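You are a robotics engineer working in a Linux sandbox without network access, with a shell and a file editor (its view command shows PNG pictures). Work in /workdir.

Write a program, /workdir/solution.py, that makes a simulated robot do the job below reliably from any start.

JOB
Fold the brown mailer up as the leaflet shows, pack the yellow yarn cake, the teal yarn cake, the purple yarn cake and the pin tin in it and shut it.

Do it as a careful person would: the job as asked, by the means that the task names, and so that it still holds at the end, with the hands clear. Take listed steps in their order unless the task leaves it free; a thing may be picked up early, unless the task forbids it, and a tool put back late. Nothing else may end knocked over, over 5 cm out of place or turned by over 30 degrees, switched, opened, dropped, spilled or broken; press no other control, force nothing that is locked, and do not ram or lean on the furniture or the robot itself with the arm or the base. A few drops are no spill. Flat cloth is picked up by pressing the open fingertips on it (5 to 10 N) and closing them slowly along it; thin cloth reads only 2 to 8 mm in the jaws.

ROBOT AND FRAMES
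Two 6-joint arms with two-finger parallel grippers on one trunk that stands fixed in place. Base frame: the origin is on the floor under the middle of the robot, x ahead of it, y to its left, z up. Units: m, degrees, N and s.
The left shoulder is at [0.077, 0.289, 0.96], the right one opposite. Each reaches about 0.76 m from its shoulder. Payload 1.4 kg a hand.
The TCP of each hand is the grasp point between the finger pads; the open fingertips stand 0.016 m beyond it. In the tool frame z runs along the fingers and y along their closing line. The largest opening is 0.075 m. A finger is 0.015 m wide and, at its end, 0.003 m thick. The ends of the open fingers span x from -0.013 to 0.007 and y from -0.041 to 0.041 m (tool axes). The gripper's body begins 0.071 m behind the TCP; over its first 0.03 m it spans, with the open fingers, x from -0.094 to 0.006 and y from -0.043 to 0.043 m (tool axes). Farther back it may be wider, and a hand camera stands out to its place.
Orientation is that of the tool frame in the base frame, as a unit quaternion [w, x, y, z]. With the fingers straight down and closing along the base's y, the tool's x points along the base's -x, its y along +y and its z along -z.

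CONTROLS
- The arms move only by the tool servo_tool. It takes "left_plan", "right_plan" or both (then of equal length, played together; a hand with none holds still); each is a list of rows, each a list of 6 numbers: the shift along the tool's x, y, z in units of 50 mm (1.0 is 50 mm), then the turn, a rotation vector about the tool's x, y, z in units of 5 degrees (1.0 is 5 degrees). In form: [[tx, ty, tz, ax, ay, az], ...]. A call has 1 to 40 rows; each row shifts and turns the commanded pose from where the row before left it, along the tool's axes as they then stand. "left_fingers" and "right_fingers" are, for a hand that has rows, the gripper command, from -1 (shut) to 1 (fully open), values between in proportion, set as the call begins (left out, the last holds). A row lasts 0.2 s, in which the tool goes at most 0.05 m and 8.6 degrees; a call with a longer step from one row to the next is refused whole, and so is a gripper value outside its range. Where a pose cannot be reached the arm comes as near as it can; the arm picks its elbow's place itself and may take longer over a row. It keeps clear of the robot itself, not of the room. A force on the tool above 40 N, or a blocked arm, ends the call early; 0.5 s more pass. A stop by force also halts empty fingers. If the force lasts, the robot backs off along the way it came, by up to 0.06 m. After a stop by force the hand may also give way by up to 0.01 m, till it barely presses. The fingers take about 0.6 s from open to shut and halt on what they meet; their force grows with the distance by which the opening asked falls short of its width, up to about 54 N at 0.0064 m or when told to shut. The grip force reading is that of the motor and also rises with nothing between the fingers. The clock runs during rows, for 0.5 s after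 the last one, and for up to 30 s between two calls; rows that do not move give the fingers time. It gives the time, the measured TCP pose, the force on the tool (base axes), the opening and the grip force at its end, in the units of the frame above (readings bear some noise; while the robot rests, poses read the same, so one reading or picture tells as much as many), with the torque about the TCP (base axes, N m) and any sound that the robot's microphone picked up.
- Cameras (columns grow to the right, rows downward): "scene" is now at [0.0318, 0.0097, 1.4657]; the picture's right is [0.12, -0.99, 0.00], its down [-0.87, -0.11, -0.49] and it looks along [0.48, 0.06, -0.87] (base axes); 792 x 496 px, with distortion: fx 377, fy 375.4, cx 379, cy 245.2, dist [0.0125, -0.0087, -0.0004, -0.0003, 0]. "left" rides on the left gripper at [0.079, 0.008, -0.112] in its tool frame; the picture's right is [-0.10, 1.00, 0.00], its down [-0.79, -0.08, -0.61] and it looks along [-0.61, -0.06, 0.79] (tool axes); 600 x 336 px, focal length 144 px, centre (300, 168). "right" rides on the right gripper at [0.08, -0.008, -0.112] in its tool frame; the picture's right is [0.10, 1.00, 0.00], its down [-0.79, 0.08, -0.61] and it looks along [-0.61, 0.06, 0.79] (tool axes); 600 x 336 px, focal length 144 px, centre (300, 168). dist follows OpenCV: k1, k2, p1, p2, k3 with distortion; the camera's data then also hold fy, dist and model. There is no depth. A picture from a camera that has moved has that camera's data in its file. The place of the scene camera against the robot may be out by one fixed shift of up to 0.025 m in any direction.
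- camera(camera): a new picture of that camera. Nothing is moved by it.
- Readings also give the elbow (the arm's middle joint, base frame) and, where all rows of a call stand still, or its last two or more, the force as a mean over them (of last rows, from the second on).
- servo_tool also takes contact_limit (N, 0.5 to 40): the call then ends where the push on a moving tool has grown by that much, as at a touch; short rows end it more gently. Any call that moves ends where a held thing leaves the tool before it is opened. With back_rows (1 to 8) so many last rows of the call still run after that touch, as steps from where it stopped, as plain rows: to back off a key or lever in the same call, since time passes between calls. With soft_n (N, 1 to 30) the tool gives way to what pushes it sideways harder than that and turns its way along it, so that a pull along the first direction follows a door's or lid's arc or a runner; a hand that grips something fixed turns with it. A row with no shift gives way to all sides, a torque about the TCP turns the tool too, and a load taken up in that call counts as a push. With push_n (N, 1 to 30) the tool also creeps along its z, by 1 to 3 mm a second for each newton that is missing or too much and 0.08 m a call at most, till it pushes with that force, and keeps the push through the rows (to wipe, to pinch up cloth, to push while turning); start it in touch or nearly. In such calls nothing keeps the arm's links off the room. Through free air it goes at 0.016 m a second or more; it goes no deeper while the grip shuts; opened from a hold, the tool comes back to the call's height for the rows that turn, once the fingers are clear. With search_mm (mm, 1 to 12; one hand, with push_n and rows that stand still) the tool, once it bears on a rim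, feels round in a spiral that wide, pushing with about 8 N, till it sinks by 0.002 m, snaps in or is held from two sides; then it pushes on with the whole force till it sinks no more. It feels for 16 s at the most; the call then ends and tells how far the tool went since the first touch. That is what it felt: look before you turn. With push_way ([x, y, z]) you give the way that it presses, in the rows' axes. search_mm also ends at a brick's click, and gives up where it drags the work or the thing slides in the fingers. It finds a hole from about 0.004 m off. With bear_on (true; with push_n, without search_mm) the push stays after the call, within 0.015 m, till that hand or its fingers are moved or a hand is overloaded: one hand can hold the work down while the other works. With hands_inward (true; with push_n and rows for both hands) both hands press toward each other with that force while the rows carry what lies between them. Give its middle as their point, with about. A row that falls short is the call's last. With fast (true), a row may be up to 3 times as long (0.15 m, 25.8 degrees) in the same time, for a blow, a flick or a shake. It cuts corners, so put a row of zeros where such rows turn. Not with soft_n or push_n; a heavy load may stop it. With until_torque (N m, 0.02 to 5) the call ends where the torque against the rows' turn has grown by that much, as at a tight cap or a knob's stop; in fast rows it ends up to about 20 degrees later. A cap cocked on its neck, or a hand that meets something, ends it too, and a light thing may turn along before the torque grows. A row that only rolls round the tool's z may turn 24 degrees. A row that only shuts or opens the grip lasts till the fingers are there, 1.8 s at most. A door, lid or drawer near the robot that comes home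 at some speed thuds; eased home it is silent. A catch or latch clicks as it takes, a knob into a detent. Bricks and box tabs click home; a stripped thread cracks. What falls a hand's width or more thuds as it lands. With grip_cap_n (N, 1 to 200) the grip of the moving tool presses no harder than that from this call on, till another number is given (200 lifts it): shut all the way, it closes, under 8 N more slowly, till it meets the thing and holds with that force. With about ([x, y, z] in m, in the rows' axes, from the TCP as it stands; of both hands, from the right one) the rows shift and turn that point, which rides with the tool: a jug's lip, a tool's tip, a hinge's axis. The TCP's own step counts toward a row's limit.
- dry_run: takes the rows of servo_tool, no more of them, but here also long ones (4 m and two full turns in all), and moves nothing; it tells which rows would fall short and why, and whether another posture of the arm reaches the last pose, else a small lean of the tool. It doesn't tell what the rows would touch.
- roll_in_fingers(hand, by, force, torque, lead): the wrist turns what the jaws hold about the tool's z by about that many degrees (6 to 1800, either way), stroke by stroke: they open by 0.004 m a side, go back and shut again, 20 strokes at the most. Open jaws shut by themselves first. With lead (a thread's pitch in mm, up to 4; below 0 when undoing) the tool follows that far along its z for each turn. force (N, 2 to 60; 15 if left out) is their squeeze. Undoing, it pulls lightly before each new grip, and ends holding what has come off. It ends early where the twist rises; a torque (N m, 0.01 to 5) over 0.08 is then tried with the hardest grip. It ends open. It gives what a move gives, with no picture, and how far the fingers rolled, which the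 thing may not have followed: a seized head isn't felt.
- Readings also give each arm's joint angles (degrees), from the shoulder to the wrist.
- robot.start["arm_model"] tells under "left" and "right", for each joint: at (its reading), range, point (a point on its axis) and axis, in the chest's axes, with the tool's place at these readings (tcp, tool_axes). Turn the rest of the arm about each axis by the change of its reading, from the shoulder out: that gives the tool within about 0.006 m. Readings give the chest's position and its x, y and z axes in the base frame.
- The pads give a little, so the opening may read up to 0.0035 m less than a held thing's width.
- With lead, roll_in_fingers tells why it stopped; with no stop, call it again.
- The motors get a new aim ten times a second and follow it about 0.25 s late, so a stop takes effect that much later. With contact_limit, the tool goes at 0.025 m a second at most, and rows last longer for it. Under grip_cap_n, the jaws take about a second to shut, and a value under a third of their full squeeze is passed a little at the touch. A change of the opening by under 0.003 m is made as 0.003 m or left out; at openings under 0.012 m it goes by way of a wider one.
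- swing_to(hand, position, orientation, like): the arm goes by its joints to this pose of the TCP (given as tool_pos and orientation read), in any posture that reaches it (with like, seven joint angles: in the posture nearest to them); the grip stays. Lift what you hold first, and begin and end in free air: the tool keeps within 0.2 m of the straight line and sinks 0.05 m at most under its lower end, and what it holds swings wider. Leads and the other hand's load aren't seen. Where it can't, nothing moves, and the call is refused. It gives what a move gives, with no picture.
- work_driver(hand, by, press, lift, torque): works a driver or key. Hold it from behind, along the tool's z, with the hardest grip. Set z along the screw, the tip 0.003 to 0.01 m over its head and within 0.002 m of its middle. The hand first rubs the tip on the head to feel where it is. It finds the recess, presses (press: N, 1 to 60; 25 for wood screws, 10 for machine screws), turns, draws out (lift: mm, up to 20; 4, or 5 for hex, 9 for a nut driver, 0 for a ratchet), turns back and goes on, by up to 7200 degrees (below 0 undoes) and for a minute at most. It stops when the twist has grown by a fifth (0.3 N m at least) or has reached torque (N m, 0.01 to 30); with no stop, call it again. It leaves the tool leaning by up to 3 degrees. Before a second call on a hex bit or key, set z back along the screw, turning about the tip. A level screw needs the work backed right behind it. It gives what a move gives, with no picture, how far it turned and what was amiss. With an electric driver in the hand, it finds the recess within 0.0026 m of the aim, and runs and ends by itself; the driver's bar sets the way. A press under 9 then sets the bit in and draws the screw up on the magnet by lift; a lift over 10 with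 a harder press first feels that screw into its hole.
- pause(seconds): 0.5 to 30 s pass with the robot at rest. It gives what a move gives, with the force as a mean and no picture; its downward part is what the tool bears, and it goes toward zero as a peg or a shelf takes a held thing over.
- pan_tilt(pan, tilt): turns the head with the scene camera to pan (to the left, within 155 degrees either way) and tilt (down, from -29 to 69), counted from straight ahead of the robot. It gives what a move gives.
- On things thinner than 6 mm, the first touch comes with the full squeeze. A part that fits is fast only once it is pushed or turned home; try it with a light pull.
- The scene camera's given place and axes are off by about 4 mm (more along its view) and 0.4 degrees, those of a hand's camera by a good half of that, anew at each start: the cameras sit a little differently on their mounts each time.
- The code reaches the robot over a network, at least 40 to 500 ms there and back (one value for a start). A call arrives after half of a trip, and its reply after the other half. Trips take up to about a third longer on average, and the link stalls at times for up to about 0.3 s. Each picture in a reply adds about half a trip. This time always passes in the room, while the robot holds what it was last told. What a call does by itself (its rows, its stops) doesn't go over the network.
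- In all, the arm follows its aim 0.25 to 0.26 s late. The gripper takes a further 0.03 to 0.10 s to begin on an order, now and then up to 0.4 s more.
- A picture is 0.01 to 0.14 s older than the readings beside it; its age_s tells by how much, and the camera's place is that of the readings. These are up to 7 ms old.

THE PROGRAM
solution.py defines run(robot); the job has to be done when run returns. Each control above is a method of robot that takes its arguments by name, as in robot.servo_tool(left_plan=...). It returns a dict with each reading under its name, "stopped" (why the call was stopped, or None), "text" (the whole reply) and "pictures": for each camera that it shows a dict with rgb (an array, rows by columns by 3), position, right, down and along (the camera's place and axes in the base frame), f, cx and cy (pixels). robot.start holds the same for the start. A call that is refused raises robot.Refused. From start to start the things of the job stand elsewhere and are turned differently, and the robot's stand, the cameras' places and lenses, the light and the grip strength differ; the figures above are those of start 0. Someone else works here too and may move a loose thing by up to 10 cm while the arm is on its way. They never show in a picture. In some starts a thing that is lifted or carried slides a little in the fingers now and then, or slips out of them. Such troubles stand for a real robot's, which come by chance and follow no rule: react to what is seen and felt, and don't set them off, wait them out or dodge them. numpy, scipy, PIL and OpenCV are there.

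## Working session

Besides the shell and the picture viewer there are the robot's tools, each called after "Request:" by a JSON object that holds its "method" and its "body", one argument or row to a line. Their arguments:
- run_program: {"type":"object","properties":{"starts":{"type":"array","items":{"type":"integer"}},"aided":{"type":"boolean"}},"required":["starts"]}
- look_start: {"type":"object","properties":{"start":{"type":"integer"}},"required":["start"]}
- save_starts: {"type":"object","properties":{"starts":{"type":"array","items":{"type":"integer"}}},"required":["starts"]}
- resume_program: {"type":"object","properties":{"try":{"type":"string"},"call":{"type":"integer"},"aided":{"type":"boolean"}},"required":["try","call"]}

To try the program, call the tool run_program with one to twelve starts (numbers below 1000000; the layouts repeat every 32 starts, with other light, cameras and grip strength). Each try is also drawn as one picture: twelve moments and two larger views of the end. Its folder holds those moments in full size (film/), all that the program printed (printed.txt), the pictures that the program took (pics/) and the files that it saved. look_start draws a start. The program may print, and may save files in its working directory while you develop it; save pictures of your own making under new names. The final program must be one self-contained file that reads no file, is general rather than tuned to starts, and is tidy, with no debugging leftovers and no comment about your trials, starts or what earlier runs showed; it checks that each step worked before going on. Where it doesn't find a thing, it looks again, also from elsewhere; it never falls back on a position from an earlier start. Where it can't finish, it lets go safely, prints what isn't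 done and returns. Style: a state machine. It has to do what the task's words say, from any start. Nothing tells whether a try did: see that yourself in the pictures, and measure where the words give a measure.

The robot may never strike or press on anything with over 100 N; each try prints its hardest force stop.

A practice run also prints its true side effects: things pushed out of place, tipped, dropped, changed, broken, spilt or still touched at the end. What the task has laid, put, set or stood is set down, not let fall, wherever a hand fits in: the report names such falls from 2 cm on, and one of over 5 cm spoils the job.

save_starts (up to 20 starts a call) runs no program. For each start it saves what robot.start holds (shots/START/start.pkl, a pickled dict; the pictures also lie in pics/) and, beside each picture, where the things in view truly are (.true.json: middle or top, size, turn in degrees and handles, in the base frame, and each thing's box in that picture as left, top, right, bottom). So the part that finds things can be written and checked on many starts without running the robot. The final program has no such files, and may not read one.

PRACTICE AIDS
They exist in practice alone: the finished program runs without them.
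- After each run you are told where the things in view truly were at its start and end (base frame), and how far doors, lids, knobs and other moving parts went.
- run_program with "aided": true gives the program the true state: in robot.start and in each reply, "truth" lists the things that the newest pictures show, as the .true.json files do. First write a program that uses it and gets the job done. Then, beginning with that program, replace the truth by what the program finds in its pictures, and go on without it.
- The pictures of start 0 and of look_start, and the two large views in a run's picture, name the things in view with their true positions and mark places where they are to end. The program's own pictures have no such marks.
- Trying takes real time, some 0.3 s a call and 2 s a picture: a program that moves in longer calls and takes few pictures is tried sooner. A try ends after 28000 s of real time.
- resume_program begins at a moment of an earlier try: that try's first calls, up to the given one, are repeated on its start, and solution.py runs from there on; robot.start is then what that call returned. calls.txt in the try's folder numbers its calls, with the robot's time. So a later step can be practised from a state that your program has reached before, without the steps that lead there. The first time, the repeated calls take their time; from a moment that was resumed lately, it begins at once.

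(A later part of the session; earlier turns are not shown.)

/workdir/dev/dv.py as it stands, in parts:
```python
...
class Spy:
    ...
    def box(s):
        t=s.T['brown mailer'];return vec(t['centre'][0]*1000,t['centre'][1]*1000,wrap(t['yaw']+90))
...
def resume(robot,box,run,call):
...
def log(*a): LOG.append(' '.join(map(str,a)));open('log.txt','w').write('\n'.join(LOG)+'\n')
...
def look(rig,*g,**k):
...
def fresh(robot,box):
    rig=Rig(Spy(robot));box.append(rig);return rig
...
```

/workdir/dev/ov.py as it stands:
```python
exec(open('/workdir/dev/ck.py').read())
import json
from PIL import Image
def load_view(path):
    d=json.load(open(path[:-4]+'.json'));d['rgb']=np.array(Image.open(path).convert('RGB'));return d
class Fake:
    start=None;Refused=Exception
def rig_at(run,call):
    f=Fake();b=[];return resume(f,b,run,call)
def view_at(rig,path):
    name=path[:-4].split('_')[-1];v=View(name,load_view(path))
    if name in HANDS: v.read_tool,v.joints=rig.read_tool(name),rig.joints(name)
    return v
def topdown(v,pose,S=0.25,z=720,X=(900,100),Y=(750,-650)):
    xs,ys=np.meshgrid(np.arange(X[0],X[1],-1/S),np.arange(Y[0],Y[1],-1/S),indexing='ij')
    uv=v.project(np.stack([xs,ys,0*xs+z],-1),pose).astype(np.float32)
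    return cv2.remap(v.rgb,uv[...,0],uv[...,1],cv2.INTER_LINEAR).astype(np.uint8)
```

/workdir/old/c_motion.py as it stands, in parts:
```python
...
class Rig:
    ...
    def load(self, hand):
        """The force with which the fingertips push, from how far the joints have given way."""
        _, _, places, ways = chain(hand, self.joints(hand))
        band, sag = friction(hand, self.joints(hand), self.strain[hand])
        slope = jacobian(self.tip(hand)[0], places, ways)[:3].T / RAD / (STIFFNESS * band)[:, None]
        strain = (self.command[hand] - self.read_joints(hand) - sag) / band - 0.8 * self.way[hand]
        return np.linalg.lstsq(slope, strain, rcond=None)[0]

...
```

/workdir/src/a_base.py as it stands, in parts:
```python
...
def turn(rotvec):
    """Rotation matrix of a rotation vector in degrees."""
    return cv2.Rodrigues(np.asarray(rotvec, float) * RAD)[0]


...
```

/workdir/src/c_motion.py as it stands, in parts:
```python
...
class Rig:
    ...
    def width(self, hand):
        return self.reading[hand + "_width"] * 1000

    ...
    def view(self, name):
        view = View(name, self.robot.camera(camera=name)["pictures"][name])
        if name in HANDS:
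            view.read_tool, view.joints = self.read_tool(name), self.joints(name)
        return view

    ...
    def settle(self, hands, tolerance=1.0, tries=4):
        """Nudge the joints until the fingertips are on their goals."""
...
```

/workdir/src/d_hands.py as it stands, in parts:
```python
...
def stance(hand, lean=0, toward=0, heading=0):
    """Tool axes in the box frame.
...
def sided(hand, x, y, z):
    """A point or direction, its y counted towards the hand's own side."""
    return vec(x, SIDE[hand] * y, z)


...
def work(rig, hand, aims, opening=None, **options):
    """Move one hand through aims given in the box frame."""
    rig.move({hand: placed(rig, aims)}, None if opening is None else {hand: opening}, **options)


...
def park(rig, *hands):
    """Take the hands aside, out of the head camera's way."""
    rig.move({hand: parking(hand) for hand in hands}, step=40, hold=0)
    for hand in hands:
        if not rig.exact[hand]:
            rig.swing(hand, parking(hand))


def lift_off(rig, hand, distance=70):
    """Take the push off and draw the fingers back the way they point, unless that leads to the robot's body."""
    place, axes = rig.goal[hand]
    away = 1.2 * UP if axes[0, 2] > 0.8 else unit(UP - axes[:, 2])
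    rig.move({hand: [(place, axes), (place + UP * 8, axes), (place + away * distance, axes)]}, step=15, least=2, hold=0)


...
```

```bash
cd /workdir; cat src/d_looks.py src/g_pack.py src/h_lid.py src/i_run.py
```

```text
# ---------------------------------------------------------------- looking

GAZES = [((20, 110, 110), rz(-30)), ((70, 40, 60), ry(-25) @ rz(-70)), ((-20, 30, 55), rx(-30) @ rz(-90)),
         ((30, 140, 55), rx(-30)), ((60, 20, 55), rx(-25) @ ry(-20) @ rz(20)), ((-20, 60, 60), ry(15) @ rz(-20))]
HEAD_POSES = ((0, 62), (0, 50), (-22, 62), (22, 62))


def glances(rig):
    """Pictures of the head camera from one pose of the head after another; the first is its usual one."""
    for pan, tilt in HEAD_POSES:
        if rig.head != (pan, tilt):
            rig.reading, rig.head = rig.robot.pan_tilt(pan=pan, tilt=tilt), (pan, tilt)
        yield rig.view("scene")


def overviews(rig):
    """Pictures of the hands' cameras from above their own halves of the table."""
    for x, hand in itertools.product((330, 430), HANDS):
        rig.move({hand: (sided(hand, x, 270, 900), stance(hand, 15))}, step=30, hold=3)
        view = rig.view(hand)
        park(rig, hand)
        yield view


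def look(rig, *guesses, spread=10):
    """Find the mailer anew, since it may have been moved.

    Each guess holds angles that creases may now have; where the outline leaves it open, the first one stands.
    """
    guesses = guesses or ({},)
    for view in glances(rig):
        trials = []
        for guess in guesses:
            trials.append(rig.belief.copy())
            trials[-1].reset(WHERE["box"], rig.belief["box"], (3, 3, 1))
            trials[-1].expect({**dict.fromkeys(CREASES, 0), **rig.shape}, 3 if rig.shape else 0.01)
            trials[-1].expect(dict.fromkeys(rig.locked, 90), 0.1)
            trials[-1].expect(guess, spread)
        *place, yaw = rig.belief["box"]
        match = match_mailer(view, trials[0], place, (140, 140), yaw + np.arange(-32, 33, 4))
        if np.any(np.abs(match - rig.belief["box"]) > (9, 9, 5)):
            for trial in trials[:]:
                trials.append(trial.copy())
                trials[-1].reset(WHERE["box"], match, (8, 8, 3))
        shares = [trial.update(view, gauge=False) + 0.01 * (i == 0) for i, trial in enumerate(trials)]
        if max(shares) > 0.4:
            best = int(np.argmax(shares))
            rig.belief, rig.seen, angles = trials[best], view, trials[best].angles()
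            rig.shape.update({name: angles[name] for name in guesses[best % len(guesses)]})
            return angles
    raise Failure("the mailer is not to be seen")


def look_from_side(rig, *guesses):
    """As look, and then along the lid's creases with a hand's camera, since the head sees too little of them."""
    look(rig, *guesses)
    for hand in HANDS[::-1]:
        pose = placed(rig, (sided(hand, 80, 290, 70), stance(hand, 25, 40, 40)))[0][:2]
        if rig.site.headroom(pose) < 0 or not reaches(rig, hand, [pose]):
            continue
        rig.move({hand: pose}, step=30, hold=3)
        view, trials = rig.view(hand), [rig.belief.copy() for _ in guesses]
        park(rig, hand)
        for trial, guess in zip(trials, guesses):
            trial.reset(WHERE["box"], trial["box"], (3, 3, 1))
            trial.expect(guess, 8)
        shares = [trial.update(view, gauge=False) + 0.01 * (i == 0) for i, trial in enumerate(trials)]
        if max(shares) > 0.4:
            rig.shape.update({name: trials[np.argmax(shares)].angles()[name] for name in guesses[0]})
            return rig.shape
    raise Failure("the mailer is not to be seen from its side")


def survey(rig):
    """Find the flat blank wherever it lies, the table's edges and the leaflet."""
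    park(rig, *HANDS)
    for view in glances(rig):
        belief = rig.belief.copy()
        belief.reset(WHERE["box"], HANDY, (100, 100, 30))
        belief.reset(WHERE["box"], match_mailer(view, belief, (420, -50), (240, 320), range(-180, 180, 4)), (20, 20, 4))
        if belief.update(view) > 0.4 and (leaflet := find_leaflet(view, belief)):
            rig.belief, rig.site = belief, Site(belief["table"][0], find_table(view, belief), leaflet)
            return
    raise Failure("the blank and the leaflet are not to be seen")


def gaze_poses(rig, hand):
    """Poses over the flat blank that bend the arm in many ways, within its reach and clear of the leaflet."""
    origin, frame = rig.belief.box()
    anchor, mirror = origin + frame @ vec(50, 0, 0) - vec(50, 0, 0), np.diag([1.0, SIDE[hand], 1.0])
    anchor[0] = np.clip(anchor[0], 330, 400)
    for _ in range(20):
        poses = [(anchor + mirror @ place, mirror @ axes @ mirror @ DOWN) for place, axes in GAZES]
        if min(rig.site.off_leaflet(place + HULL @ axes.T).min() for place, axes in poses) < 25:
            anchor[0] -= 12
        elif reaches(rig, hand, poses):
            return poses
        else:
            anchor += sided(hand, -3, 15, 0)
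    raise Failure(f"the {hand} hand has no room to look at the blank")


def calibrate(rig):
    """Look at the flat blank with all three cameras, which shows the arms' and the cameras' errors."""
    look(rig)
    belief = rig.belief.copy()
    belief.reset(WHERE["box"], belief["box"], (25, 25, 3))
    belief.update(rig.seen)
    for hand in HANDS:
        fitted = 0
        for pose in gaze_poses(rig, hand):
            rig.move({hand: pose}, {hand: 0}, step=30, hold=3)
            trial = belief.copy()
            if trial.update(rig.view(hand)) > 0.45:
                belief, fitted = trial, fitted + 1
        park(rig, hand)
        if fitted < 4:
            raise Failure(f"the {hand} hand's camera did not make out the blank")
    before, rig.belief = rig.belief, belief
    try:
        place = belief["box"]
        look(rig)
        if np.any(np.abs(rig.belief["box"] - place) > (4, 4, 1.5)):
            raise Failure("the blank was moved while the arms were gauged")
    except Failure:
        rig.belief = before
        raise
    leaflet = find_leaflet(rig.seen, rig.belief)
    if leaflet is not None:
        rig.site = Site(rig.belief["table"][0], find_table(rig.seen, rig.belief), leaflet)


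# ---------------------------------------------------------------- packing

SLOTS = [(20, 57), (-3, 19), (20, -19), (-3, -57)]  # a zigzag that leaves room for the wings and the tuck flap


def pack(rig):
    """Put the thing that stands farthest to the left, or lies astray in the tray, into the tray's next free place."""
    site, slot = rig.site, SLOTS[len(rig.site.packed)]
    locate(rig, *set(THINGS) - set(site.packed))
    name = max(site.things, key=lambda name: (in_tray(rig, site.things[name]), site.things[name][1]))
    if not best_grip(rig, nearer_hand(site.things[name]), name, site.things[name]):
        put_aside(rig, name, lambda points: apart(points, rig.belief["box"], ROOMS[LOCKED]))
    hand, astray = nearer_hand(site.things[name]), in_tray(rig, site.things[name])
    grip = take(rig, hand, name)
    goal, short = (tray_grip(rig, hand, name, (slot[0], slot[1] - gap)) for gap in (0, 5 * bool(site.packed)))
    entry = placed(rig, around(sided(hand, -25, 205, 0), name, stance(hand, LEAN, 90, 90)))[0][:2]
    way = [above(grip, 40)] if astray else low_way(rig, entry) + [(entry[0] + UP * 72, goal[1])]
    haul(rig, way + [above(short, 64)], step=20)
    rig.settle([hand], 1.5, 2)
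    haul(rig, above(short, 3), step=8, hold=0)
    set_down(rig, goal, 7)
    rig.move({hand: (rig.goal[hand][0] + sided(hand, -30, 40, 40), goal[1])}, step=20, hold=0)
    park(rig, hand)
    del site.things[name]
    look(rig)
    foot = find_thing(rig.seen, rig.belief, site, name, rig.belief["box"], (130, 160))
    log('   packed', name, None if foot is None else np.ravel(seen_from(rig.belief["box"], [foot])), slot,
        np.ravel(seen_from(rig.robot.box(), [vec(*rig.robot.T[name]['centre']) * 1000])), rig.robot.T[name].get('tilt'))
    if foot is not None and np.linalg.norm(np.ravel(seen_from(rig.belief["box"], [foot])) - slot) > 12:
        site.things[name] = foot
        raise Failure(f"the {name} did not come to stand in its place")
    site.packed.append(name)


# ---------------------------------------------------------------- the lid

TRAY = {"front": 90, "back": 90, **{f"{hand} {name}": 90 for hand in HANDS
                                    for name in ("front ear", "back ear", "outer", "rim", "inner")}}
WING_PATH = (-20, 0, 30, 60, 90, 120, 153, 120, 95, 62)
STRADDLE = 36  # the opening in which the fingers keep the tuck flap folded under the lid


def tuck_aim(hand, lid, tuck, tilt, opening, finger, rest, radius=33, lean=38):
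    """The aim at which the front (-1) or rear (1) fingertip holds the tuck flap, pushing towards the lid's hinge."""
    corner = on_panel({**TRAY, "lid": lid, "tuck": tuck}, "tuck", 211.5 + radius, 0, 0)
    axes = ry(-tilt) @ stance(hand, lean, 90, 90)
    place = corner + 6.5 * axes[:, 0] * np.sign(axes[2, 0]) - ry(-tilt)[:, 0] * finger * opening / 2
    push = spring(STIFF["tuck"], tuck, rest) / (radius * np.sin(max(tuck, 40) * RAD)) * unit(vec(54, 0, 54.6) - corner)
    return place + sided(hand, 0, 10, 0), axes, push + ry(-lid) @ vec(-spring(STIFF["lid"], lid) / 100, 0, 0)


def tuck_pinch(hand, lid, tuck, opening=CARD):
    return tuck_aim(hand, lid, tuck, min(lid + tuck, 76), opening, 1, 0, 24, 46)


def pinch_tuck(rig, hand):
    angles = rig.belief.angles()
    grip = tuck_pinch(hand, angles["back"] + angles["lid"] - 90, angles["tuck"])[:2]
    pinch(rig, hand, above(grip, 50), grip, 40, 200)


def fold_wing(rig, hand):
    """Fold a wing of the upright lid forward while the other hand holds the lid by its tuck flap."""
    holder = OTHER[hand]
    pinch_tuck(rig, holder)
    work(rig, holder, (*tuck_pinch(holder, 0, 0)[:2], -6 * UP), least=3)
    first, last = vec(56, 88, 0), vec(53, 55, -35)
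    aims = [bend(TRAY, hand + " wing", angle, 170, SIDE[hand] * np.interp(angle, (90, 153), (114, 119)),
                 stance(hand, *first + (last - first) * np.clip(angle / 90, 0, 1)), rest=0 if i < 7 else 80)
            for i, angle in enumerate(WING_PATH)]
    push_flap(rig, hand, [(4, 40, 0)], aims, settle=True)
    park(rig, hand)
    let_go(rig, holder)
    check_crease(rig, hand + " wing", 80, 88, 60, 20)


def crease_tuck(rig, hand):
    """Turn the pinched flap as far as the wrist goes, then ease the pinch and press on with the upper finger."""
    hold_side(rig, OTHER[hand])
    pinch_tuck(rig, hand)
    work(rig, hand, [(*tuck_pinch(hand, 1, tuck)[:2], vec(spring(STIFF["tuck"], tuck) / 104, 0, -2))
                     for tuck in (0, 30, 55, 75)], step=12)
    for tuck, opening in ((78, 3), (82, 8), (87, 14), (93, 21), (100, 28)):
        work(rig, hand, tuck_pinch(hand, 3, tuck, opening), opening if opening > CARD else 0, least=2, hold=1)
    work(rig, hand, tuck_pinch(hand, 3, 110, 28), step=6, hold=30)
    work(rig, hand, [tuck_aim(hand, 3, tuck, 76, 28, 1, 62, 24, 46) for tuck in (90, 70, 55)], step=8)
    place, axes = rig.goal[hand]
    rig.move({hand: [(place - axes[:, 2] * 50, axes), (place - axes[:, 2] * 50 + UP * 45, axes)]}, step=15)
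    park(rig, hand)
    let_go(rig, OTHER[hand])
    tuck = look_from_side(rig, {"tuck": 62}, {"tuck": 35}, {"tuck": 5})["tuck"]
    if tuck < 50:
        raise Failure(f"the tuck flap stands at {tuck:.0f} degrees only")


def lid_aim(hand, lid, tilt, opening, force):
    """The aim at which the rear fingertip presses the lid down."""
    corner = on_panel({**TRAY, "lid": lid}, "lid", 178, SIDE[hand] * 10, 0)
    axes = ry(-tilt) @ stance(hand, 38, 90, 90)
    return corner + 6.5 * axes[:, 0] * np.sign(axes[2, 0]) - ry(-tilt)[:, 0] * opening / 2, axes, -force * UP


def lid_angle(rig):
    """Look how far the lid is down."""
    guesses = ({"lid": lid, "tuck": tuck} for lid, tuck in ((90, 90), (68, 103), (45, 68), (22, 68), (2, 64)))
    return look_from_side(rig, *guesses)["lid"]


def press_lid(rig, hand, opening):
    """Press on the lid, harder if it sticks, until it is down; hold it there to set its crease."""
    for force in (8, 14, 20):
        work(rig, hand, lid_aim(hand, 91, -6, opening, force), least=3)
        rig.reading = rig.robot.pause(seconds=7)
        if rig.miss(hand)[2] > -2:
            break
    work(rig, hand, lid_aim(hand, 90, -6, opening, 0), least=3)
    lift_off(rig, hand)
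    park(rig, hand)


def tuck_in(rig, hand):
    """Roll the tuck flap under between the fingers, lower it behind the front wall and let it spring against it."""
    rest = lid_angle(rig)
    if rest > 55 and rig.shape["tuck"] > 84:
        return
    if rest > 32:
        raise Failure("the lid hangs too low for the fingers to roll its tuck flap under")
    arrange(rig, LOCKED)
    hold_side(rig, OTHER[hand])
    first = tuck_aim(hand, rest, 50, rest - 10, 46, -1, 62)
    work(rig, hand, above(first, 60), 46, step=30)
    work(rig, hand, first, step=8)
    rig.settle([hand], 1, 3)
    for lid, tuck, tilt in ((6, 65, -12), (7, 80, -14), (7, 97, -17), (8, 114, -20)):
        work(rig, hand, tuck_aim(hand, rest + lid, tuck, rest + tilt, 46, -1, 62), step=6)
    last = tuck_aim(hand, rest + 9, 116, rest - 20, STRADDLE, -1, 62)
    work(rig, hand, last, STRADDLE, hold=3)
    work(rig, hand, (*last[:2], -UP), least=3)
    let_go(rig, OTHER[hand])
    work(rig, hand, [(*tuck_aim(hand, lid, 118, lid - 28, STRADDLE, -1, 62)[:2], -1.5 * UP)
                     for lid in (max(25, rest + 10), 42, 55, 67, 77)], step=8)
    for lid, tilt, opening in ((79, 36, STRADDLE), (82, 20, 37), (84, 0, 39), (88, -6, 54)):
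        work(rig, hand, lid_aim(hand, lid, tilt, opening, 6), opening, step=8)
    press_lid(rig, hand, 54)
    if lid_angle(rig) < 55 or rig.shape["tuck"] < 84:
        raise Failure("the tuck flap did not go in behind the front wall")


def shut_lid(rig, hand):
    """Press the lid again if it still stands proud of the walls."""
    if rig.shape["lid"] < 85:
        touch = lid_aim(hand, rig.shape["lid"], -6, 0, 0)
        work(rig, hand, above(touch, 40), 0, step=30)
        work(rig, hand, touch, step=8)
        press_lid(rig, hand, 0)
        if lid_angle(rig) < 85:
            raise Failure(f"the lid stands at {rig.shape['lid']:.0f} degrees only")


# ---------------------------------------------------------------- the state machine

STATES = {  # for each state: the stage whose work place it needs, its action and the action's arguments
    "find the blank": (None, survey),
    "gauge the arms": (None, calibrate),
    "gauge the arms at the work place": (FLAT, calibrate),
    "lift the front edge": (FLAT, pry_flap, "right", "front"),
    "lift the lid's edge": (FLAT, pry_flap, "right", "right wing"),
    "lift the right edge": (FLAT, pry_flap, "right", "right inner"),
    "lift the left edge": (FLAT, pry_flap, "left", "left inner"),
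    "raise the back wall": (FLAT, raise_back),
    "raise the front wall": (RAISED, swing_front),
    "crease the front wall": (RAISED, crease_front),
    "fold the right ears in": (RAISED, fold_ears, "right"),
    "fold the left ears in": (RAISED, fold_ears, "left"),
    "raise the left wall": (RAISED, raise_side, "left", 76),
    "raise the right wall": (RAISED, raise_side, "right", 88),
    "roll the right wall over": (RAISED, roll_side, "right", True),
    "roll the left wall over": (LOCKED, roll_side, "left", False),
    **{f"pack the {count} thing": (LOCKED, pack) for count in ("first", "second", "third", "fourth")},
    "fold the left wing": (LOCKED, fold_wing, "left"),
    "fold the right wing": (LOCKED, fold_wing, "right"),
    "fold the tuck flap": (LOCKED, crease_tuck, "left"),
    "tuck the lid in": (None, tuck_in, "left"),
    "press the lid shut": (None, shut_lid, "left"),
}
TRIES = 4


def withdraw(rig):
    """Put down what is carried, take all push off, let go and park both hands."""
    if rig.carried and holds(rig, rig.carried[0]):
        hand, _, grip = rig.carried
        rig.goal[hand] = rig.tip(hand)
        haul(rig, [above(rig.tip(hand), 15), above(grip, max(40, rig.tip(hand)[0][2] - grip[0][2]))], step=15)
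        set_down(rig, grip)
    rig.carried = None
    for hand in HANDS:
        if np.linalg.norm(rig.tip(hand)[0] - parking(hand)[0]) > 30:
            rig.goal[hand] = rig.tip(hand)
            let_go(rig, hand, min(75, rig.width(hand) + 20))


def play(rig, todo):
    """Go through the states in order; one that fails is entered again once the hands are clear."""
    failures = 0
    while todo and failures < TRIES:
        stage, action, *arguments = STATES[todo[0]]
        try:
            if failures:
                withdraw(rig)
            if stage is not None:
                arrange(rig, stage)
            action(rig, *arguments)
            todo, failures = todo[1:], 0
        except (Failure, rig.robot.Refused) as trouble:
            print(f"Could not {todo[0]}: {trouble}")
            failures += 1
    if todo:
        try:
            withdraw(rig)
        except (Failure, rig.robot.Refused) as trouble:
            print(f"Could not take the hands away: {trouble}")
        print("Not done: " + "; ".join(todo))
    else:
        print("The mailer is folded, packed and shut.")


def run(robot):
    play(Rig(robot), list(STATES))
```

```bash
cd /workdir; cat dev/dv.py; cat solution.py; cat dev/t8.py
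```

```text
import sys,glob,pickle,time,os
for _f in sorted(glob.glob('/workdir/src/*.py')): exec(compile(open(_f).read(),_f,'exec'))
np.set_printoptions(precision=1,suppress=True,linewidth=200)
TN={'front wall':'front','back wall':'back','lid':'lid','tuck flap':'tuck'}
for a in HANDS: TN.update({a+' outer wall':a+' outer',a+' wall top':a+' rim',a+' inner wall':a+' inner',a+' front ear':a+' front ear',a+' back ear':a+' back ear',a+' lid wing':a+' wing'})
SHORT={n:(n if ' ' not in n else n[0].upper()+''.join(w[0] for w in n.split()[1:])) for n in CREASES}
class Spy:
    """wraps robot; keeps truth"""
    def __init__(s,robot):
        s.r=robot;s.start=robot.start;s.Refused=robot.Refused;s.T={};s.ang={};s.fresh={};s.n=0;s.note(robot.start)
    def note(s,r):
        tr=r.get('truth') or []
        if isinstance(tr,dict): tr=tr['things']
        if tr: s.fresh={}
        for t in tr:
            n=t['name'].replace('brown mailer ','');s.T[n]=t
            if n in TN: s.ang[TN[n]]=s.fresh[TN[n]]=t['now']
        ex=[l for l in r['text'].split('\n') if l and not l.startswith(('time','left_','right_','chest','head','left joints','right joints','truth','camera','picture','stops so'))]
        if (ex or r['stopped']) and not r.get('pictures'): print(f'   ![{s.n}]',r['stopped'],[e[:160] for e in ex])
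    def __getattr__(s,k):
        f=getattr(s.r,k)
        def g(**kw):
            r=f(**kw);s.n+=1;s.note(r);return r
        return g
    def box(s):
        t=s.T['brown mailer'];return vec(t['centre'][0]*1000,t['centre'][1]*1000,wrap(t['yaw']+90))
    def say(s):
        t=s.T['brown mailer']
        said=s.__dict__.setdefault('said',{});new=[n for n in CREASES if n in s.fresh and abs(s.fresh[n]-said.get(n,0))>.9];said.update({n:s.fresh[n] for n in new})
        return f"box{s.box()}"+(f" t{t['tilt']} " if t['tilt'] else ' ')+' '.join(f'{SHORT[n]}:{s.fresh[n]:.0f}' for n in new)
def overlay(rig,view,S=2):
    b=rig.belief;pose=b.camera_on_box(view)
    im=cv2.resize(view.rgb,None,fx=S,fy=S,interpolation=cv2.INTER_CUBIC).clip(0,255).astype(np.uint8)
    for n,(Q,o) in panel_frames(b.angles()).items():
        W=clip_near(np.c_[PANELS[n][3],np.full(len(PANELS[n][3]),1.5)]@Q.T+o,pose)
        if len(W): cv2.polylines(im,[np.round(((view.project(W,pose)+.5)*S-.5)*8).astype(np.int32)],True,(0,0,255),1,cv2.LINE_AA,3)
    if hasattr(b,'last'):
        for p in b.last['targets']: cv2.circle(im,tuple(np.round((p+.5)*S-.5).astype(int)),1,(0,255,0),-1)
    return im
def W(rig,p,R):
    o,F=rig.belief.box();return o+F@np.array(p,float),F@R
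def peek(rig,tag='',cam='scene'):
    v=rig.view(cam);print(f'[{rig.robot.n}] {tag}',rig.robot.say());return v
exec('class _L:\n'+open('/workdir/dev/load.txt').read());Rig.load=_L.load
def br(rig,h,tag,off=0):
    o,F=rig.belief.box();p,R=rig.tip(h);g=rig.goal[h]
    print(f"{tag} {h[0]}{F.T@(p+R[:,1]*off-o)} d{np.round(F.T@(p-g[0]))} L{F.T@rig.load(h)} w{rig.width(h):.1f}",end=' | ')

def ang_(rig,tag,*names):
    rig.view('scene');print(f'[{rig.robot.n}]',tag,{SHORT[n]:rig.robot.fresh.get(n) for n in names},rig.robot.box())

def true_box(rig):
    rig.belief.reset(WHERE['box'],rig.robot.box(),[1,1,.3])
def A(rig,tag='',cam='scene'):
    rig.view(cam);print(f'[{rig.robot.n}]',tag,rig.robot.say())

import atexit
SNAPS={}
def snap(rig):
    if isinstance(rig.robot,Spy):
        d={k:v for k,v in rig.__dict__.items() if k not in('robot','belief','seen')};d['site']=d.get('site') and d['site'].__dict__
        d['reading']={k:v for k,v in d['reading'].items() if k not in('pictures','truth')}
        SNAPS[rig.robot.n]=pickle.dumps((rig.robot.n,rig.robot.T,rig.robot.ang,d,{k:v for k,v in rig.belief.__dict__.items() if k!='last'}))
def _hook(name):
    f=getattr(Rig,name)
    def g(self,*a,**k):
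        snap(self);return f(self,*a,**k)
    setattr(Rig,name,g)
for _n in('move','view','settle'): _hook(_n)
def dev(f):
    def run(robot):
        box=[]
        try: f(robot,box)
        except Failure as e: print('FAILURE',e)
        finally:
            if box and sys.exc_info()[0] is None: snap(box[0]);print('END call',box[0].robot.n)
            pickle.dump(SNAPS,open('states.pkl','wb'))
    return run
def resume(robot,box,run,call):
    n,T,ang,d,b=pickle.loads(pickle.load(open(glob.glob(f'/workdir/runs/{run:03d}_*/states.pkl')[0] if isinstance(run,int) else f'/workdir/runs/{run}/states.pkl','rb'))[call])
    robot.start=d['reading']
    spy=Spy(robot);spy.n=n;spy.T=T;spy.ang=ang
    rig=Rig(spy);rig.__dict__.update(d);rig.belief.__dict__.update(b);box.append(rig)
    if 'shape' not in d: rig.shape={n:a for n,a in rig.belief.angles().items() if a>10}
    if 'locked' not in d: rig.locked={n for n,a in rig.shape.items() if a in(89,90)} if rig.shape.get('right rim')==90 else set()
    if rig.site: site=Site.__new__(Site);site.__dict__.update(rig.site);rig.site=site
    if rig.site: site.places=Site(site.table,(site.front,site.right),(site.corner,rotvec(site.axes)[2])).places
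    return rig

LOG=[]
def log(*a): LOG.append(' '.join(map(str,a)));open('log.txt','w').write('\n'.join(LOG)+'\n')
_print=print
def print(*a,**k):
    if os.getcwd().startswith("/workdir") and not os.path.basename(os.getcwd())[:3].isdigit() and sys.argv[0].endswith(".py") and "dev" in sys.argv[0]: return _print(*a,**k)
    log(*a)
    if str(a[0]).startswith(('Could','Not done','The mailer','END','FAIL')) : _print(*a,**k)
_look=look
def look(rig,*g,**k):
    out=_look(rig,*g,**k);s=rig.robot
    if isinstance(s,Spy) and s.T:
        e=rig.belief['box']-s.box();e[2]=wrap(e[2]);said=s.__dict__.setdefault('said2',{})
        new=[n for n in CREASES if n in s.fresh and (abs(s.fresh[n]-said.get(n,(0,0))[0])>1.5 or abs(out[n]-said.get(n,(0,0))[1])>2.5)]
        said.update({n:(s.fresh[n],out[n]) for n in new})
        hid=[n for n in CREASES if n not in s.fresh and abs(out[n]-said.get(n,(0,0))[1])>2.5];said.update({n:(said.get(n,(0,0))[0],out[n]) for n in hid})
        log(f"  [{s.n}] box{s.box()} e{e}",*[f'{SHORT[n]}:{s.fresh[n]:.0f}/{out[n]:.0f}' for n in new],*[f'{SHORT[n]}:?/{out[n]:.0f}' for n in hid])
    return out
def _wrap(name,f):
    def g(rig,*a):
        snap(rig);log(f'[{rig.robot.n}] t{rig.reading["time"]:.0f} >> {name}');f(rig,*a)
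    return g
for _k,(_n,_f,*_a) in STATES.items(): STATES[_k]=(_n,_wrap(_k,_f),*_a)
_take=take
def take(rig,hand,name,lean=LEAN):
    g=_take(rig,hand,name,lean);s=rig.robot
    log(f'  [{s.n}] took {name} {hand} w{rig.width(hand):.1f} at',rig.site.things[name][:2],'e',(rig.site.things[name][:2]-vec(*s.T[name]['centre'][:2])*1000) if name in s.T else '');return g
_slide=slide
def slide(rig,leg):
    log(f'  [{rig.robot.n}] slide',leg[0],leg[-1]);_slide(rig,leg)
_tow=tow
def tow(rig,leg):
    log(f'  [{rig.robot.n}] tow',leg[0],leg[-1]);_tow(rig,leg)
def states(first=None,last=None):
    S=list(STATES);i=0 if first is None else [k for k,n in enumerate(S) if first in n][0];j=len(S) if last is None else [k for k,n in enumerate(S) if last in n][0]+1
    return S[i:j]
def fresh(robot,box):
    rig=Rig(Spy(robot));box.append(rig);return rig
_lfs=look_from_side
def look_from_side(rig,*g):
    out=_lfs(rig,*g);log(f'  [{rig.robot.n}] side',{k:(round(out[k]),rig.robot.ang.get(k)) for k in g[0]});return out
exec(open('/workdir/dev/dv.py').read())
def trial(rig,hand,tag,cap=7.6,press=22,share=.6,reseat=None,lean=8,level0=0,inward=2.5):
    crease,outward,length,axes=sided(hand,-54,35,0),vec(-1,0,0),52.5,stance(hand,lean,90,90)
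    hinge, span = np.cross(outward, UP), length + 14
    level, wide = -132 / span+level0, min(75, span + 8)
    corner = UP * 6.5 * abs(axes[2, 0])
    closing = axes[:, 1] * np.sign(axes[:, 1] @ outward)
    def aim(height, angle, opening, down=0, inward=0, share=0):
        lever, behind = turn(hinge * angle), 16 if opening > span else 14
        place = crease + UP * (CARD + height) - outward * behind + lever @ (corner + closing * opening / 2)
        return place, lever @ axes, np.r_[-down * UP - inward * outward, np.cross(outward * span * share / 2, down * UP)]
    out=[]
    def note(see=False):
        R=rig.belief.box()[1].T@rig.tip(hand)[1];c=R[:,1]*np.sign(R[:,1]@outward)
        s=f'{np.degrees(np.arcsin(c[2])):.1f}/w{rig.width(hand):.1f}'
        if see: rig.view(hand);s+=f"/F{rig.robot.fresh.get('front')}"
        out.append(s)
    work(rig, hand, aim(20, level, wide), wide, step=30,grip_cap_n=200)
    work(rig, hand, aim(6, level, wide), step=8)
    rig.settle([hand], 1, 3)
    work(rig, hand, [aim(0, level, wide, 4), aim(0, level, wide, 7)], step=3);note()
    work(rig, hand, aim(0, level, span, press, inward, share), 0, least=4, hold=6, grip_cap_n=cap);note()
    if reseat is not None: work(rig, hand, aim(0, level, span, press, inward, reseat), least=3, hold=3);note()
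    work(rig, hand, aim(0, level + 2, span, press, inward, 1), least=3, hold=0);note(True)
    work(rig, hand, aim(0, level+7, span, press, inward, 1), step=10, hold=2);note(True)
    work(rig, hand, aim(20, level, span), rig.width(hand) + 6, step=10, grip_cap_n=200)
    log(tag,*out)
    park(rig,hand);look(rig)
@dev
def run(robot,box):
    rig=resume(robot,box,'103_start65',106)
    trial(rig,'right','base')
    trial(rig,'right','reseat0',reseat=0)
    trial(rig,'right','share.3',share=.3)
    trial(rig,'right','cap5',cap=5)
    trial(rig,'right','cap12',cap=12,share=.4)
    trial(rig,'right','lean0',lean=0)
    trial(rig,'right','lean20',lean=20)
    trial(rig,'right','press13',cap=4.9,press=13)
exec(open('/workdir/dev/ov.py').read())
run=int(sys.argv[1]);a,b=int(sys.argv[2]),int(sys.argv[3])
S=pickle.load(open(glob.glob(f'runs/{run:03d}_*/states.pkl')[0] if len(sys.argv)<5 else f'runs/{run:03d}_start{sys.argv[4]}/states.pkl','rb'))
for c in range(a,b+1):
    if c not in S: continue
    r=rig_at(run if len(sys.argv)<5 else f'{run:03d}_start{sys.argv[4]}',c);o,F=r.belief.box()
    print(c,*[f"{h[0]}{F.T@(r.tip(h)[0]-o)} miss{F.T@r.miss(h) if r.goal[h] else ''} F{F.T@r.push[h][:3]} w{r.width(h):.1f}" for h in HANDS if r.tip(h)[0][2]<935])
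```

```bash
cd /workdir; ls runs | tail -60 | tr '\n' ' '; echo; grep -l "lift the front edge" runs/*/log.txt | tr '\n' ' '; echo; cat runs/104*/log.txt | head -40; for s in 65 66 70; do echo == $s; grep -n -A1 ">> lift" runs/103_start$s/log.txt | cut -c1-170; done
```

```text
074_start12 075_start12 076_start12 077_start12 078_start12 079_start12 080_start12 081_start12 082_start12 083_start12 084_start12 085_start12 086_start12 087_start12 088_start37 088_start52 088_start53 088_start57 089_start32 089_start33 089_start34 089_start35 089_start36 089_start38 089_start39 089_start40 089_start41 089_start42 090_start43 090_start45 090_start46 090_start47 090_start48 090_start49 090_start50 090_start51 090_start54 091_start55 091_start56 091_start58 091_start59 091_start60 091_start61 091_start62 091_start63 092_start12 093_start12 094_start12 095_start12 096_start12 097_start12 098_start12 099_start12 100_start12 101_start12 102_start12 103_start65 103_start66 103_start70 104_start65 
runs/092_start12/log.txt runs/103_start65/log.txt runs/103_start66/log.txt runs/103_start70/log.txt 
base -1.4/w74.2 -1.8/w64.1 0.3/w64.1/F2.5 5.1/w63.8/F8.4
  [120] box[389. -20.   0.] e[ 1.   0.3 -0.3]
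reseat0 -1.1/w74.9 -1.8/w63.8 -1.9/w63.8 0.1/w63.6/F2.3 5.4/w61.9/F8.8
  [135] box[388. -19.   0.] e[ 0.8 -0.4 -0.5]
share.3 -1.6/w74.9 -1.8/w64.3 0.3/w64.1/F2.6 5.2/w63.8/F8.6
  [149] box[386. -19.  -1.] e[ 1.2 -0.4  0.4]
cap5 -1.4/w74.9 -1.8/w64.3 0.1/w64.3/F2.2 4.9/w64.1/F8.4
  [160] box[385. -19.  -1.] e[ 0.9 -0.3  0.3]
cap12 -1.3/w73.9 -1.7/w63.8 0.6/w63.6/F2.9 5.2/w63.4/F8.5
  [174] box[383. -19.  -1.] e[ 1.6 -0.3  0.2]
lean0 -1.6/w74.4 -1.9/w65.3 0.1/w65.3/F2.7 5.2/w64.8/F9.0
  [185] box[382. -19.  -1.] e[ 0.8 -0.4  0.2]
lean20 -1.3/w74.9 -1.7/w61.9 0.9/w61.9/F2.8 5.4/w61.7/F8.6
  [199] box[379. -20.  -1.] e[ 1.4 -0.4  0.1]
press13 -1.3/w74.6 -2.0/w62.9 0.2/w62.6/F2.7 5.0/w51.8/F0.5
  [210] box[379. -20.  -1.] e[ 0.5 -0.2 -0.1]
END call 210
== 65
18:[106] t193 >> lift the front edge
19-  [118] box[386. -19.  -1.] e[ 1.1 -0.6  0.4] front:?/-3
--
22:[119] t219 >> lift the front edge
23-  [132] box[386. -19.  -1.] e[ 1.7 -0.1  0. ] front:?/9
--
26:[133] t249 >> lift the front edge
27-  [146] box[388. -19.  -1.] e[ 1.7 -0.2  0.1] front:?/23
--
29:[147] t276 >> lift the lid's edge
30-  [160] box[385. -22.  -2.] e[ 1.6 -0.  -0.5] Rw:?/15
--
32:[161] t305 >> lift the right edge
33-  [171] box[385. -25.  -2.] e[ 1.6  0.  -0.2] Ri:-0/6 Rfe:0/3
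--
36:[172] t328 >> lift the right edge
37-  [182] box[386. -27.  -2.] e[1.3 0.4 0.1] Ri:14/13
--
39:[183] t352 >> lift the left edge
40-  [194] box[386. -29.  -1.] e[ 1.7 -0.3 -0.6] Li:19/16
== 66
20:[117] t238 >> lift the front edge
21-  [130] box[367. -20.  -1.] e[13.3  0.5  0.3]
--
24:[131] t269 >> lift the front edge
25-  [144] box[366. -19.  -1.] e[13.9  0.   0.1] front:?/14
--
32:[162] t337 >> lift the front edge
33-   ![171] stopped in row 9 (right hand): the force on the tool passed its limit at 40 N (the readings are from after the stop); the commanded pose is now the measured 
== 70
26:[136] t265 >> lift the front edge
27-  [149] box[399. -80.   2.] e[-11.    1.5   0.5] front:10/6
--
30:[150] t292 >> lift the front edge
31-  [163] box[405. -79.   3.] e[-12.    1.3  -0.3] front:25/22
--
34:[164] t319 >> lift the front edge
35-  [177] box[409. -78.   2.] e[-11.4   1.2   0.5] front:35/33
--
37:[178] t346 >> lift the lid's edge
38-  [191] box[409. -79.   2.] e[-11.4   1.9   0.4] Rw:?/12
--
40:[192] t373 >> lift the right edge
41-  [205] box[409. -73.   2.] e[-11.1   1.    0. ] Ri:21/16
--
43:[206] t398 >> lift the left edge
44-  [218] box[409. -74.   2.] e[-12.1   1.5   0.2] Li:20/17
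```

```bash
cd /workdir; cat src/b_vision.py
```

```text
# ---------------------------------------------------------------- pictures

class View:
    """A picture with its camera's lens, and the camera's place as the robot reads it."""

    def __init__(self, name, data):
        self.name = name
        self.rgb = np.asarray(data["rgb"], np.float32)
        self.height, self.width = self.rgb.shape[:2]
        self.focal = vec(data["f"], data.get("fy", data["f"]))
        self.centre = vec(data["cx"], data["cy"])
        self.dist = np.array(data.get("dist", np.zeros(5)), float)
        left, _, right = np.linalg.svd(np.array([data["right"], data["down"], data["along"]]).T)
        self.read_pose = np.array(data["position"]) * 1000, left @ right

    def project(self, points, pose):
        local = (points - pose[0]) @ pose[1]
        depth = np.maximum(local[..., 2], 1.0)
        x, y = local[..., 0] / depth, local[..., 1] / depth
        if self.dist.any():
            k1, k2, p1, p2, k3 = self.dist
            r2 = np.minimum(x * x + y * y, 2.5)
            gain = 1 + r2 * (k1 + r2 * (k2 + r2 * k3))
            x, y = (x * gain + 2 * p1 * x * y + p2 * (r2 + 2 * x * x),
                    y * gain + p1 * (r2 + 2 * y * y) + 2 * p2 * x * y)
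        return np.stack([x, y], -1) * self.focal + self.centre

    def inside(self, pixels, margin=4):
        return np.all((pixels > margin) & (pixels < vec(self.width, self.height) - 1 - margin), axis=-1)


def sample(image, pixels):
    """The image's values at these (fractional) pixels."""
    flat = pixels.reshape(-1, 2).astype(np.float32)
    grid = np.concatenate([flat, np.zeros((256 - len(flat) % 256, 2), np.float32)]).reshape(-1, 256, 2)
    values = cv2.remap(image, grid[..., 0], grid[..., 1], cv2.INTER_LINEAR, borderMode=cv2.BORDER_REPLICATE)
    return values.reshape(-1, *image.shape[2:])[:len(flat)].reshape(*pixels.shape[:-1], *image.shape[2:])


def warmth(rgb):
    return np.log((rgb[..., 0] + 4) / (rgb[..., 2] + 4))


def edge_samples(spacing=5.0):
    """Points along the panels' edges, in pairs (lower and upper face), with panel numbers and directions."""
    panel, points, ways = [], [], []
    for number, (_, _, _, outline) in enumerate(PANELS.values()):
        for a, b in zip(outline, np.roll(outline, -1, 0)):
            length = np.linalg.norm(b - a)
            count = round(length / spacing) if length > 7 else 0
            for i in range(count):
                for z in (0, CARD):
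                    panel.append(number)
                    points.append((*(a + (b - a) * (i + 0.5) / count), z))
                    ways.append((*(b - a) / length, 0))
    return np.array(panel), np.array(points), np.array(ways)


EDGE_PANEL, EDGE_POINTS, EDGE_WAYS = edge_samples()


def folded(frames, panel, points):
    turns = np.array([frames[name][0] for name in PANELS])
    shifts = np.array([frames[name][1] for name in PANELS])
    return np.einsum("nij,nj->ni", turns[panel], points) + shifts[panel]


def clip_near(points, pose, near=10.0):
    """The part of a polygon that lies in front of the camera."""
    depth = (points - pose[0]) @ pose[1][:, 2] - near
    if depth.min() >= 0:
        return points
    kept = []
    for a, b, da, db in zip(points, np.roll(points, -1, 0), depth, np.roll(depth, -1)):
        if da >= 0:
            kept.append(a)
        if (da >= 0) != (db >= 0):
            kept.append(a + (b - a) * da / (da - db))
    return np.array(kept)


def draw_mailer(view, pose, frames, zoom):
    mask = np.zeros((view.height * zoom, view.width * zoom), np.uint8)
    for name, (frame, shift) in frames.items():
        outline = PANELS[name][3]
        low, high = (np.c_[outline, np.full(len(outline), z)] @ frame.T + shift for z in (0, CARD))
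        sides = [np.array([low[i - 1], low[i], high[i], high[i - 1]]) for i in range(len(outline))]
        for face in [low, high] + sides:
            face = clip_near(face, pose)
            if len(face):
                pixels = (view.project(face, pose) + 0.5) * zoom - 0.5
                cv2.fillPoly(mask, [np.round(pixels * 8).astype(np.int32)], 1, shift=3)
    return mask


def silhouette(view, pose, frames, zoom=3):
    """Numbers of the edge samples on the mailer's outline in this view, their pixels and outward normals."""
    mask = draw_mailer(view, pose, frames, zoom)
    points = folded(frames, EDGE_PANEL, EDGE_POINTS)
    pixels = view.project(points, pose)
    along = view.project(folded(frames, EDGE_PANEL, EDGE_POINTS + 0.1 * EDGE_WAYS), pose) - pixels
    normals = along[:, ::-1] * (1, -1) / (np.linalg.norm(along, axis=1)[:, None] + 1e-12)

    def covered(reach):
        return sample(mask, (pixels + reach * normals + 0.5) * zoom - 0.5) > 0

    ahead, behind = (~(covered(0.8 * s) | covered(1.5 * s) | covered(3 * s)) & covered(-2 * s) for s in (1, -1))
    normals[behind] *= -1
    keep = (ahead | behind) & view.inside(pixels) & ((points - pose[0]) @ pose[1][:, 2] > 20)
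    both = keep[::2] & keep[1::2]
    upper_out = np.sum((pixels[1::2] - pixels[::2]) * normals[::2], axis=1) > 0
    keep[::2] &= ~(both & upper_out)
    keep[1::2] &= ~(both & ~upper_out)
    return np.nonzero(keep)[0], pixels[keep], normals[keep]


def find_edges(view, pixels, normals, reach):
    """How far along each normal, within its reach, brown card gives way to a paler ground, and where it does so at all."""
    steps = np.arange(-np.ceil(reach.max()) - 3, np.ceil(reach.max()) + 3.01, 0.5)
    line = pixels[:, None] + steps[None, :, None] * normals[:, None]
    across = (normals[:, ::-1] * (-1, 1))[:, None]
    colour = sum(sample(view.rgb, line + k * across) for k in (-1, 0, 1)) / 3
    inner = (colour[:, :-12] + colour[:, 1:-11] + colour[:, 2:-10]) / 3
    outer = (colour[:, 12:] + colour[:, 11:-1] + colour[:, 10:-2]) / 3
    steps, blue = steps[6:-6], colour[..., 2]
    likely = (warmth(inner) - warmth(outer) > 0.2) & (outer[..., 2] > 1.15 * inner[..., 2]) & (inner.sum(-1) > 60)
    rise = (blue[:, 7:-5] + blue[:, 8:-4] - blue[:, 5:-7] - blue[:, 4:-8]) / (outer[..., 2] + 1)
    away = np.abs(steps) / reach[:, None]
    score = np.where(likely & (away <= 1), rise, 0) * np.exp(-0.5 * away ** 2)
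    best, rows = score.argmax(1), np.arange(len(pixels))
    found = (score[rows, best] > 0.15) & (best > 0) & (best < len(steps) - 1)
    best = np.clip(best, 1, len(steps) - 2)
    a, b, c = rise[rows, best - 1], rise[rows, best], rise[rows, best + 1]
    return steps[best] + 0.5 * np.clip(0.5 * (a - c) / np.minimum(a - 2 * b + c, -1e-6), -1, 1), found


# ---------------------------------------------------------------- what the robot believes

def state_layout():
    """Where each unknown sits in the state vector, and its spread at the outset."""
    arm = [1.2, 1.2, 1.2, 2.5, 1.8, 2.0] + [10, 6, 5] + [0.8] * 3 + [1.8] * 3
    lens = [2.2] * 3 + [0.3] * 3
    blocks = [("left", arm), ("right", arm), ("left camera", lens), ("right camera", lens),
              ("scene camera", [13] * 3 + [0.4] * 3), ("box", [100, 100, 30]), ("table", [1]),
              ("creases", [0.01] * len(CREASES)), ("jitter", [0.5] * 3 + [0.1] * 3)]
    where, spread = {}, []
    for name, values in blocks:
        where[name] = np.arange(len(spread), len(spread) + len(values))
        spread += values
    return where, np.array(spread, float)


WHERE, SPREAD = state_layout()


class Belief:
    """A Kalman filter over the arms' and cameras' errors, the mailer's place and its creases' angles."""

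    def __init__(self):
        self.state = np.zeros(len(SPREAD))
        self.state[WHERE["table"]] = 720
        self.cover = np.diag(SPREAD ** 2)

    def __getitem__(self, name):
        return self.state[WHERE[name]]

    def reset(self, index, value, spread):
        self.cover[index, :] = self.cover[:, index] = 0
        self.cover[index, index] = np.square(spread)
        self.state[index] = value

    def copy(self):
        other = Belief()
        other.state, other.cover = self.state.copy(), self.cover.copy()
        return other

    def expect(self, angles, spread):
        for name, angle in angles.items():
            self.reset(WHERE["creases"][CREASES.index(name)], angle, spread)

    def angles(self, state=None):
        return dict(zip(CREASES, (self.state if state is None else state)[WHERE["creases"]]))

    def box(self, state=None):
        state = self.state if state is None else state
        x, y, yaw = state[WHERE["box"]]
        return vec(x, y, state[WHERE["table"]][0]), rz(yaw)

    def camera(self, view, state=None):
        """The camera's true pose in the base frame."""
        state = self.state if state is None else state
        lens = state[WHERE[view.name + " camera"]]
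        place, axes = view.read_pose
        if view.name in HANDS:
            read_place, read_axes = view.read_tool
            at, frame = chain(view.name, view.joints, state[WHERE[view.name]])[:2]
            place = at + frame @ (read_axes.T @ (place - read_place) + lens[:3])
            axes = frame @ turn(lens[3:]) @ read_axes.T @ axes
        else:
            place, axes = place + lens[:3], turn(lens[3:]) @ axes
        jitter = state[WHERE["jitter"]]
        return place + jitter[:3], turn(jitter[3:]) @ axes

    def camera_on_box(self, view, state=None):
        (place, axes), (origin, frame) = self.camera(view, state), self.box(state)
        return frame.T @ (place - origin), frame.T @ axes

    def pixels(self, view, index, state):
        points = folded(panel_frames(self.angles(state)), EDGE_PANEL[index], EDGE_POINTS[index])
        return view.project(points, self.camera_on_box(view, state))

    def slopes(self, view, index, normals, state, unknowns):
        """How far each of these edge samples moves along its normal for a step of each unknown (pixels)."""
        pixels, slope = self.pixels(view, index, state), np.zeros((len(index), len(state)))
        for i in np.concatenate([WHERE[name] for name in unknowns]):
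            moved = self.pixels(view, index, state + 0.01 * np.eye(len(state))[i]) - pixels
            slope[:, i] = np.sum(moved * normals, axis=1) / 0.01
        return slope

    def outline(self, view, state):
        return silhouette(view, self.camera_on_box(view, state), panel_frames(self.angles(state)))

    def update(self, view, gauge=True, noise=0.6):
        """Fit the mailer's outline in the view, and with gauge the camera too; gives the share that was found."""
        unknowns = ["box", "creases", "jitter"] + gauge * ["table", view.name + " camera", *{view.name} & set(HANDS)]
        self.reset(WHERE["jitter"], 0, SPREAD[WHERE["jitter"]] * (1 if view.name in HANDS else 0.1))
        state, certainty = self.state.copy(), np.linalg.inv(self.cover)
        for width in (1, 0.75, 0.5, 0.25, 0, 0):
            index, pixels, normals = self.outline(view, state)
            if len(index) < 10:
                return 0.0
            slope = self.slopes(view, index, normals, state, unknowns)
            reach = 2.5 * np.clip(1.6 * np.sqrt(np.sum(slope @ self.cover * slope, axis=1)), 3.2, 12) ** width
            offsets, found = find_edges(view, pixels, normals, reach)
            if found.sum() < 10:
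                return 0.0
            index, targets, normals = index[found], (pixels + offsets[:, None] * normals)[found], normals[found]
            miss, slope, scale = -offsets[found], slope[found], reach[found] / 4
            for _ in range(4):
                weight = 1 / (1 + (miss / scale) ** 2) / np.maximum(noise, scale) ** 2
                total = (slope.T * weight) @ slope + certainty
                state = state - np.linalg.solve(total, slope.T @ (weight * miss) + certainty @ (state - self.state))
                miss = np.sum((self.pixels(view, index, state) - targets) * normals, axis=1)
        share = np.sum(np.abs(miss) < 1.2) / len(found)
        if share > 0.25:
            self.state, self.cover = state, np.linalg.inv(total)
        return share
```

```bash
cd /workdir; cat > dev/pry_exp.py <<'EOF'
def trial(rig,hand,tag,cap=7.6,press=22,share=.6,lean=8,level0=0,inward=2.5,tilts=(5,10,15,20,25,30,35,40),see=True,y=35,step=10,late=1,hold=0):
    crease,outward,length,axes=sided(hand,-54,y,0),vec(-1,0,0),52.5,stance(hand,lean,90,90)
    hinge, span = np.cross(outward, UP), length + 14
    level, wide = -132 / span+level0, min(75, span + 8)
    corner = UP * 6.5 * abs(axes[2, 0])
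    closing = axes[:, 1] * np.sign(axes[:, 1] @ outward)
    def aim(height, angle, opening, down=0, inward=0, share=0):
        lever, behind = turn(hinge * angle), 16 if opening > span else 14
        place = crease + UP * (CARD + height) - outward * behind + lever @ (corner + closing * opening / 2)
        return place, lever @ axes, np.r_[-down * UP - inward * outward, np.cross(outward * span * share / 2, down * UP)]
    out=[]
    def note(see=False):
        o,F=rig.belief.box();p,R=rig.tip(hand);p=F.T@(p-o);R=F.T@R;c=R[:,1]*np.sign(R[:,1]@outward)
        w=rig.width(hand);pin=p-c*w/2
        s=f'\n   tilt{np.degrees(np.arcsin(c[2])):.1f} w{w:.1f} pin{pin} L{F.T@rig.load(hand)} grip{rig.reading[hand+"_finger_force"]}'
        if see: rig.view(hand);s+=f" F{rig.robot.fresh.get('front')} {rig.robot.box()}"
        out.append(s)
    work(rig, hand, aim(20, level, wide), wide, step=30,grip_cap_n=200)
    work(rig, hand, aim(6, level, wide), step=8)
    rig.settle([hand], 1, 3)
    work(rig, hand, [aim(0, level, wide, 4), aim(0, level, wide, 7)], step=3);note()
    work(rig, hand, aim(0, level, span, press, inward, share), 0, least=4, hold=6, grip_cap_n=cap);note()
    work(rig, hand, aim(0, level + 2, span, press, inward, late), least=3, hold=0);note()
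    for t in tilts:
        work(rig, hand, aim(0, t, span, press, inward, late), step=step, hold=hold);note(see)
        if rig.width(hand)<40: break
    work(rig, hand, aim(25, t-5, span), rig.width(hand) + 4, step=10, grip_cap_n=200)
    log(tag,*out)
    lift_off(rig,hand,40);park(rig,hand);look(rig,{'front':20},{'front':0})
EOF
cat > solution.py <<'EOF'
exec(open('/workdir/dev/dv.py').read())
exec(open('/workdir/dev/pry_exp.py').read())
@dev
def run(robot,box):
    rig=resume(robot,box,'103_start65',106)
    trial(rig,'right','base')
EOF
```

```text
(no output)
```

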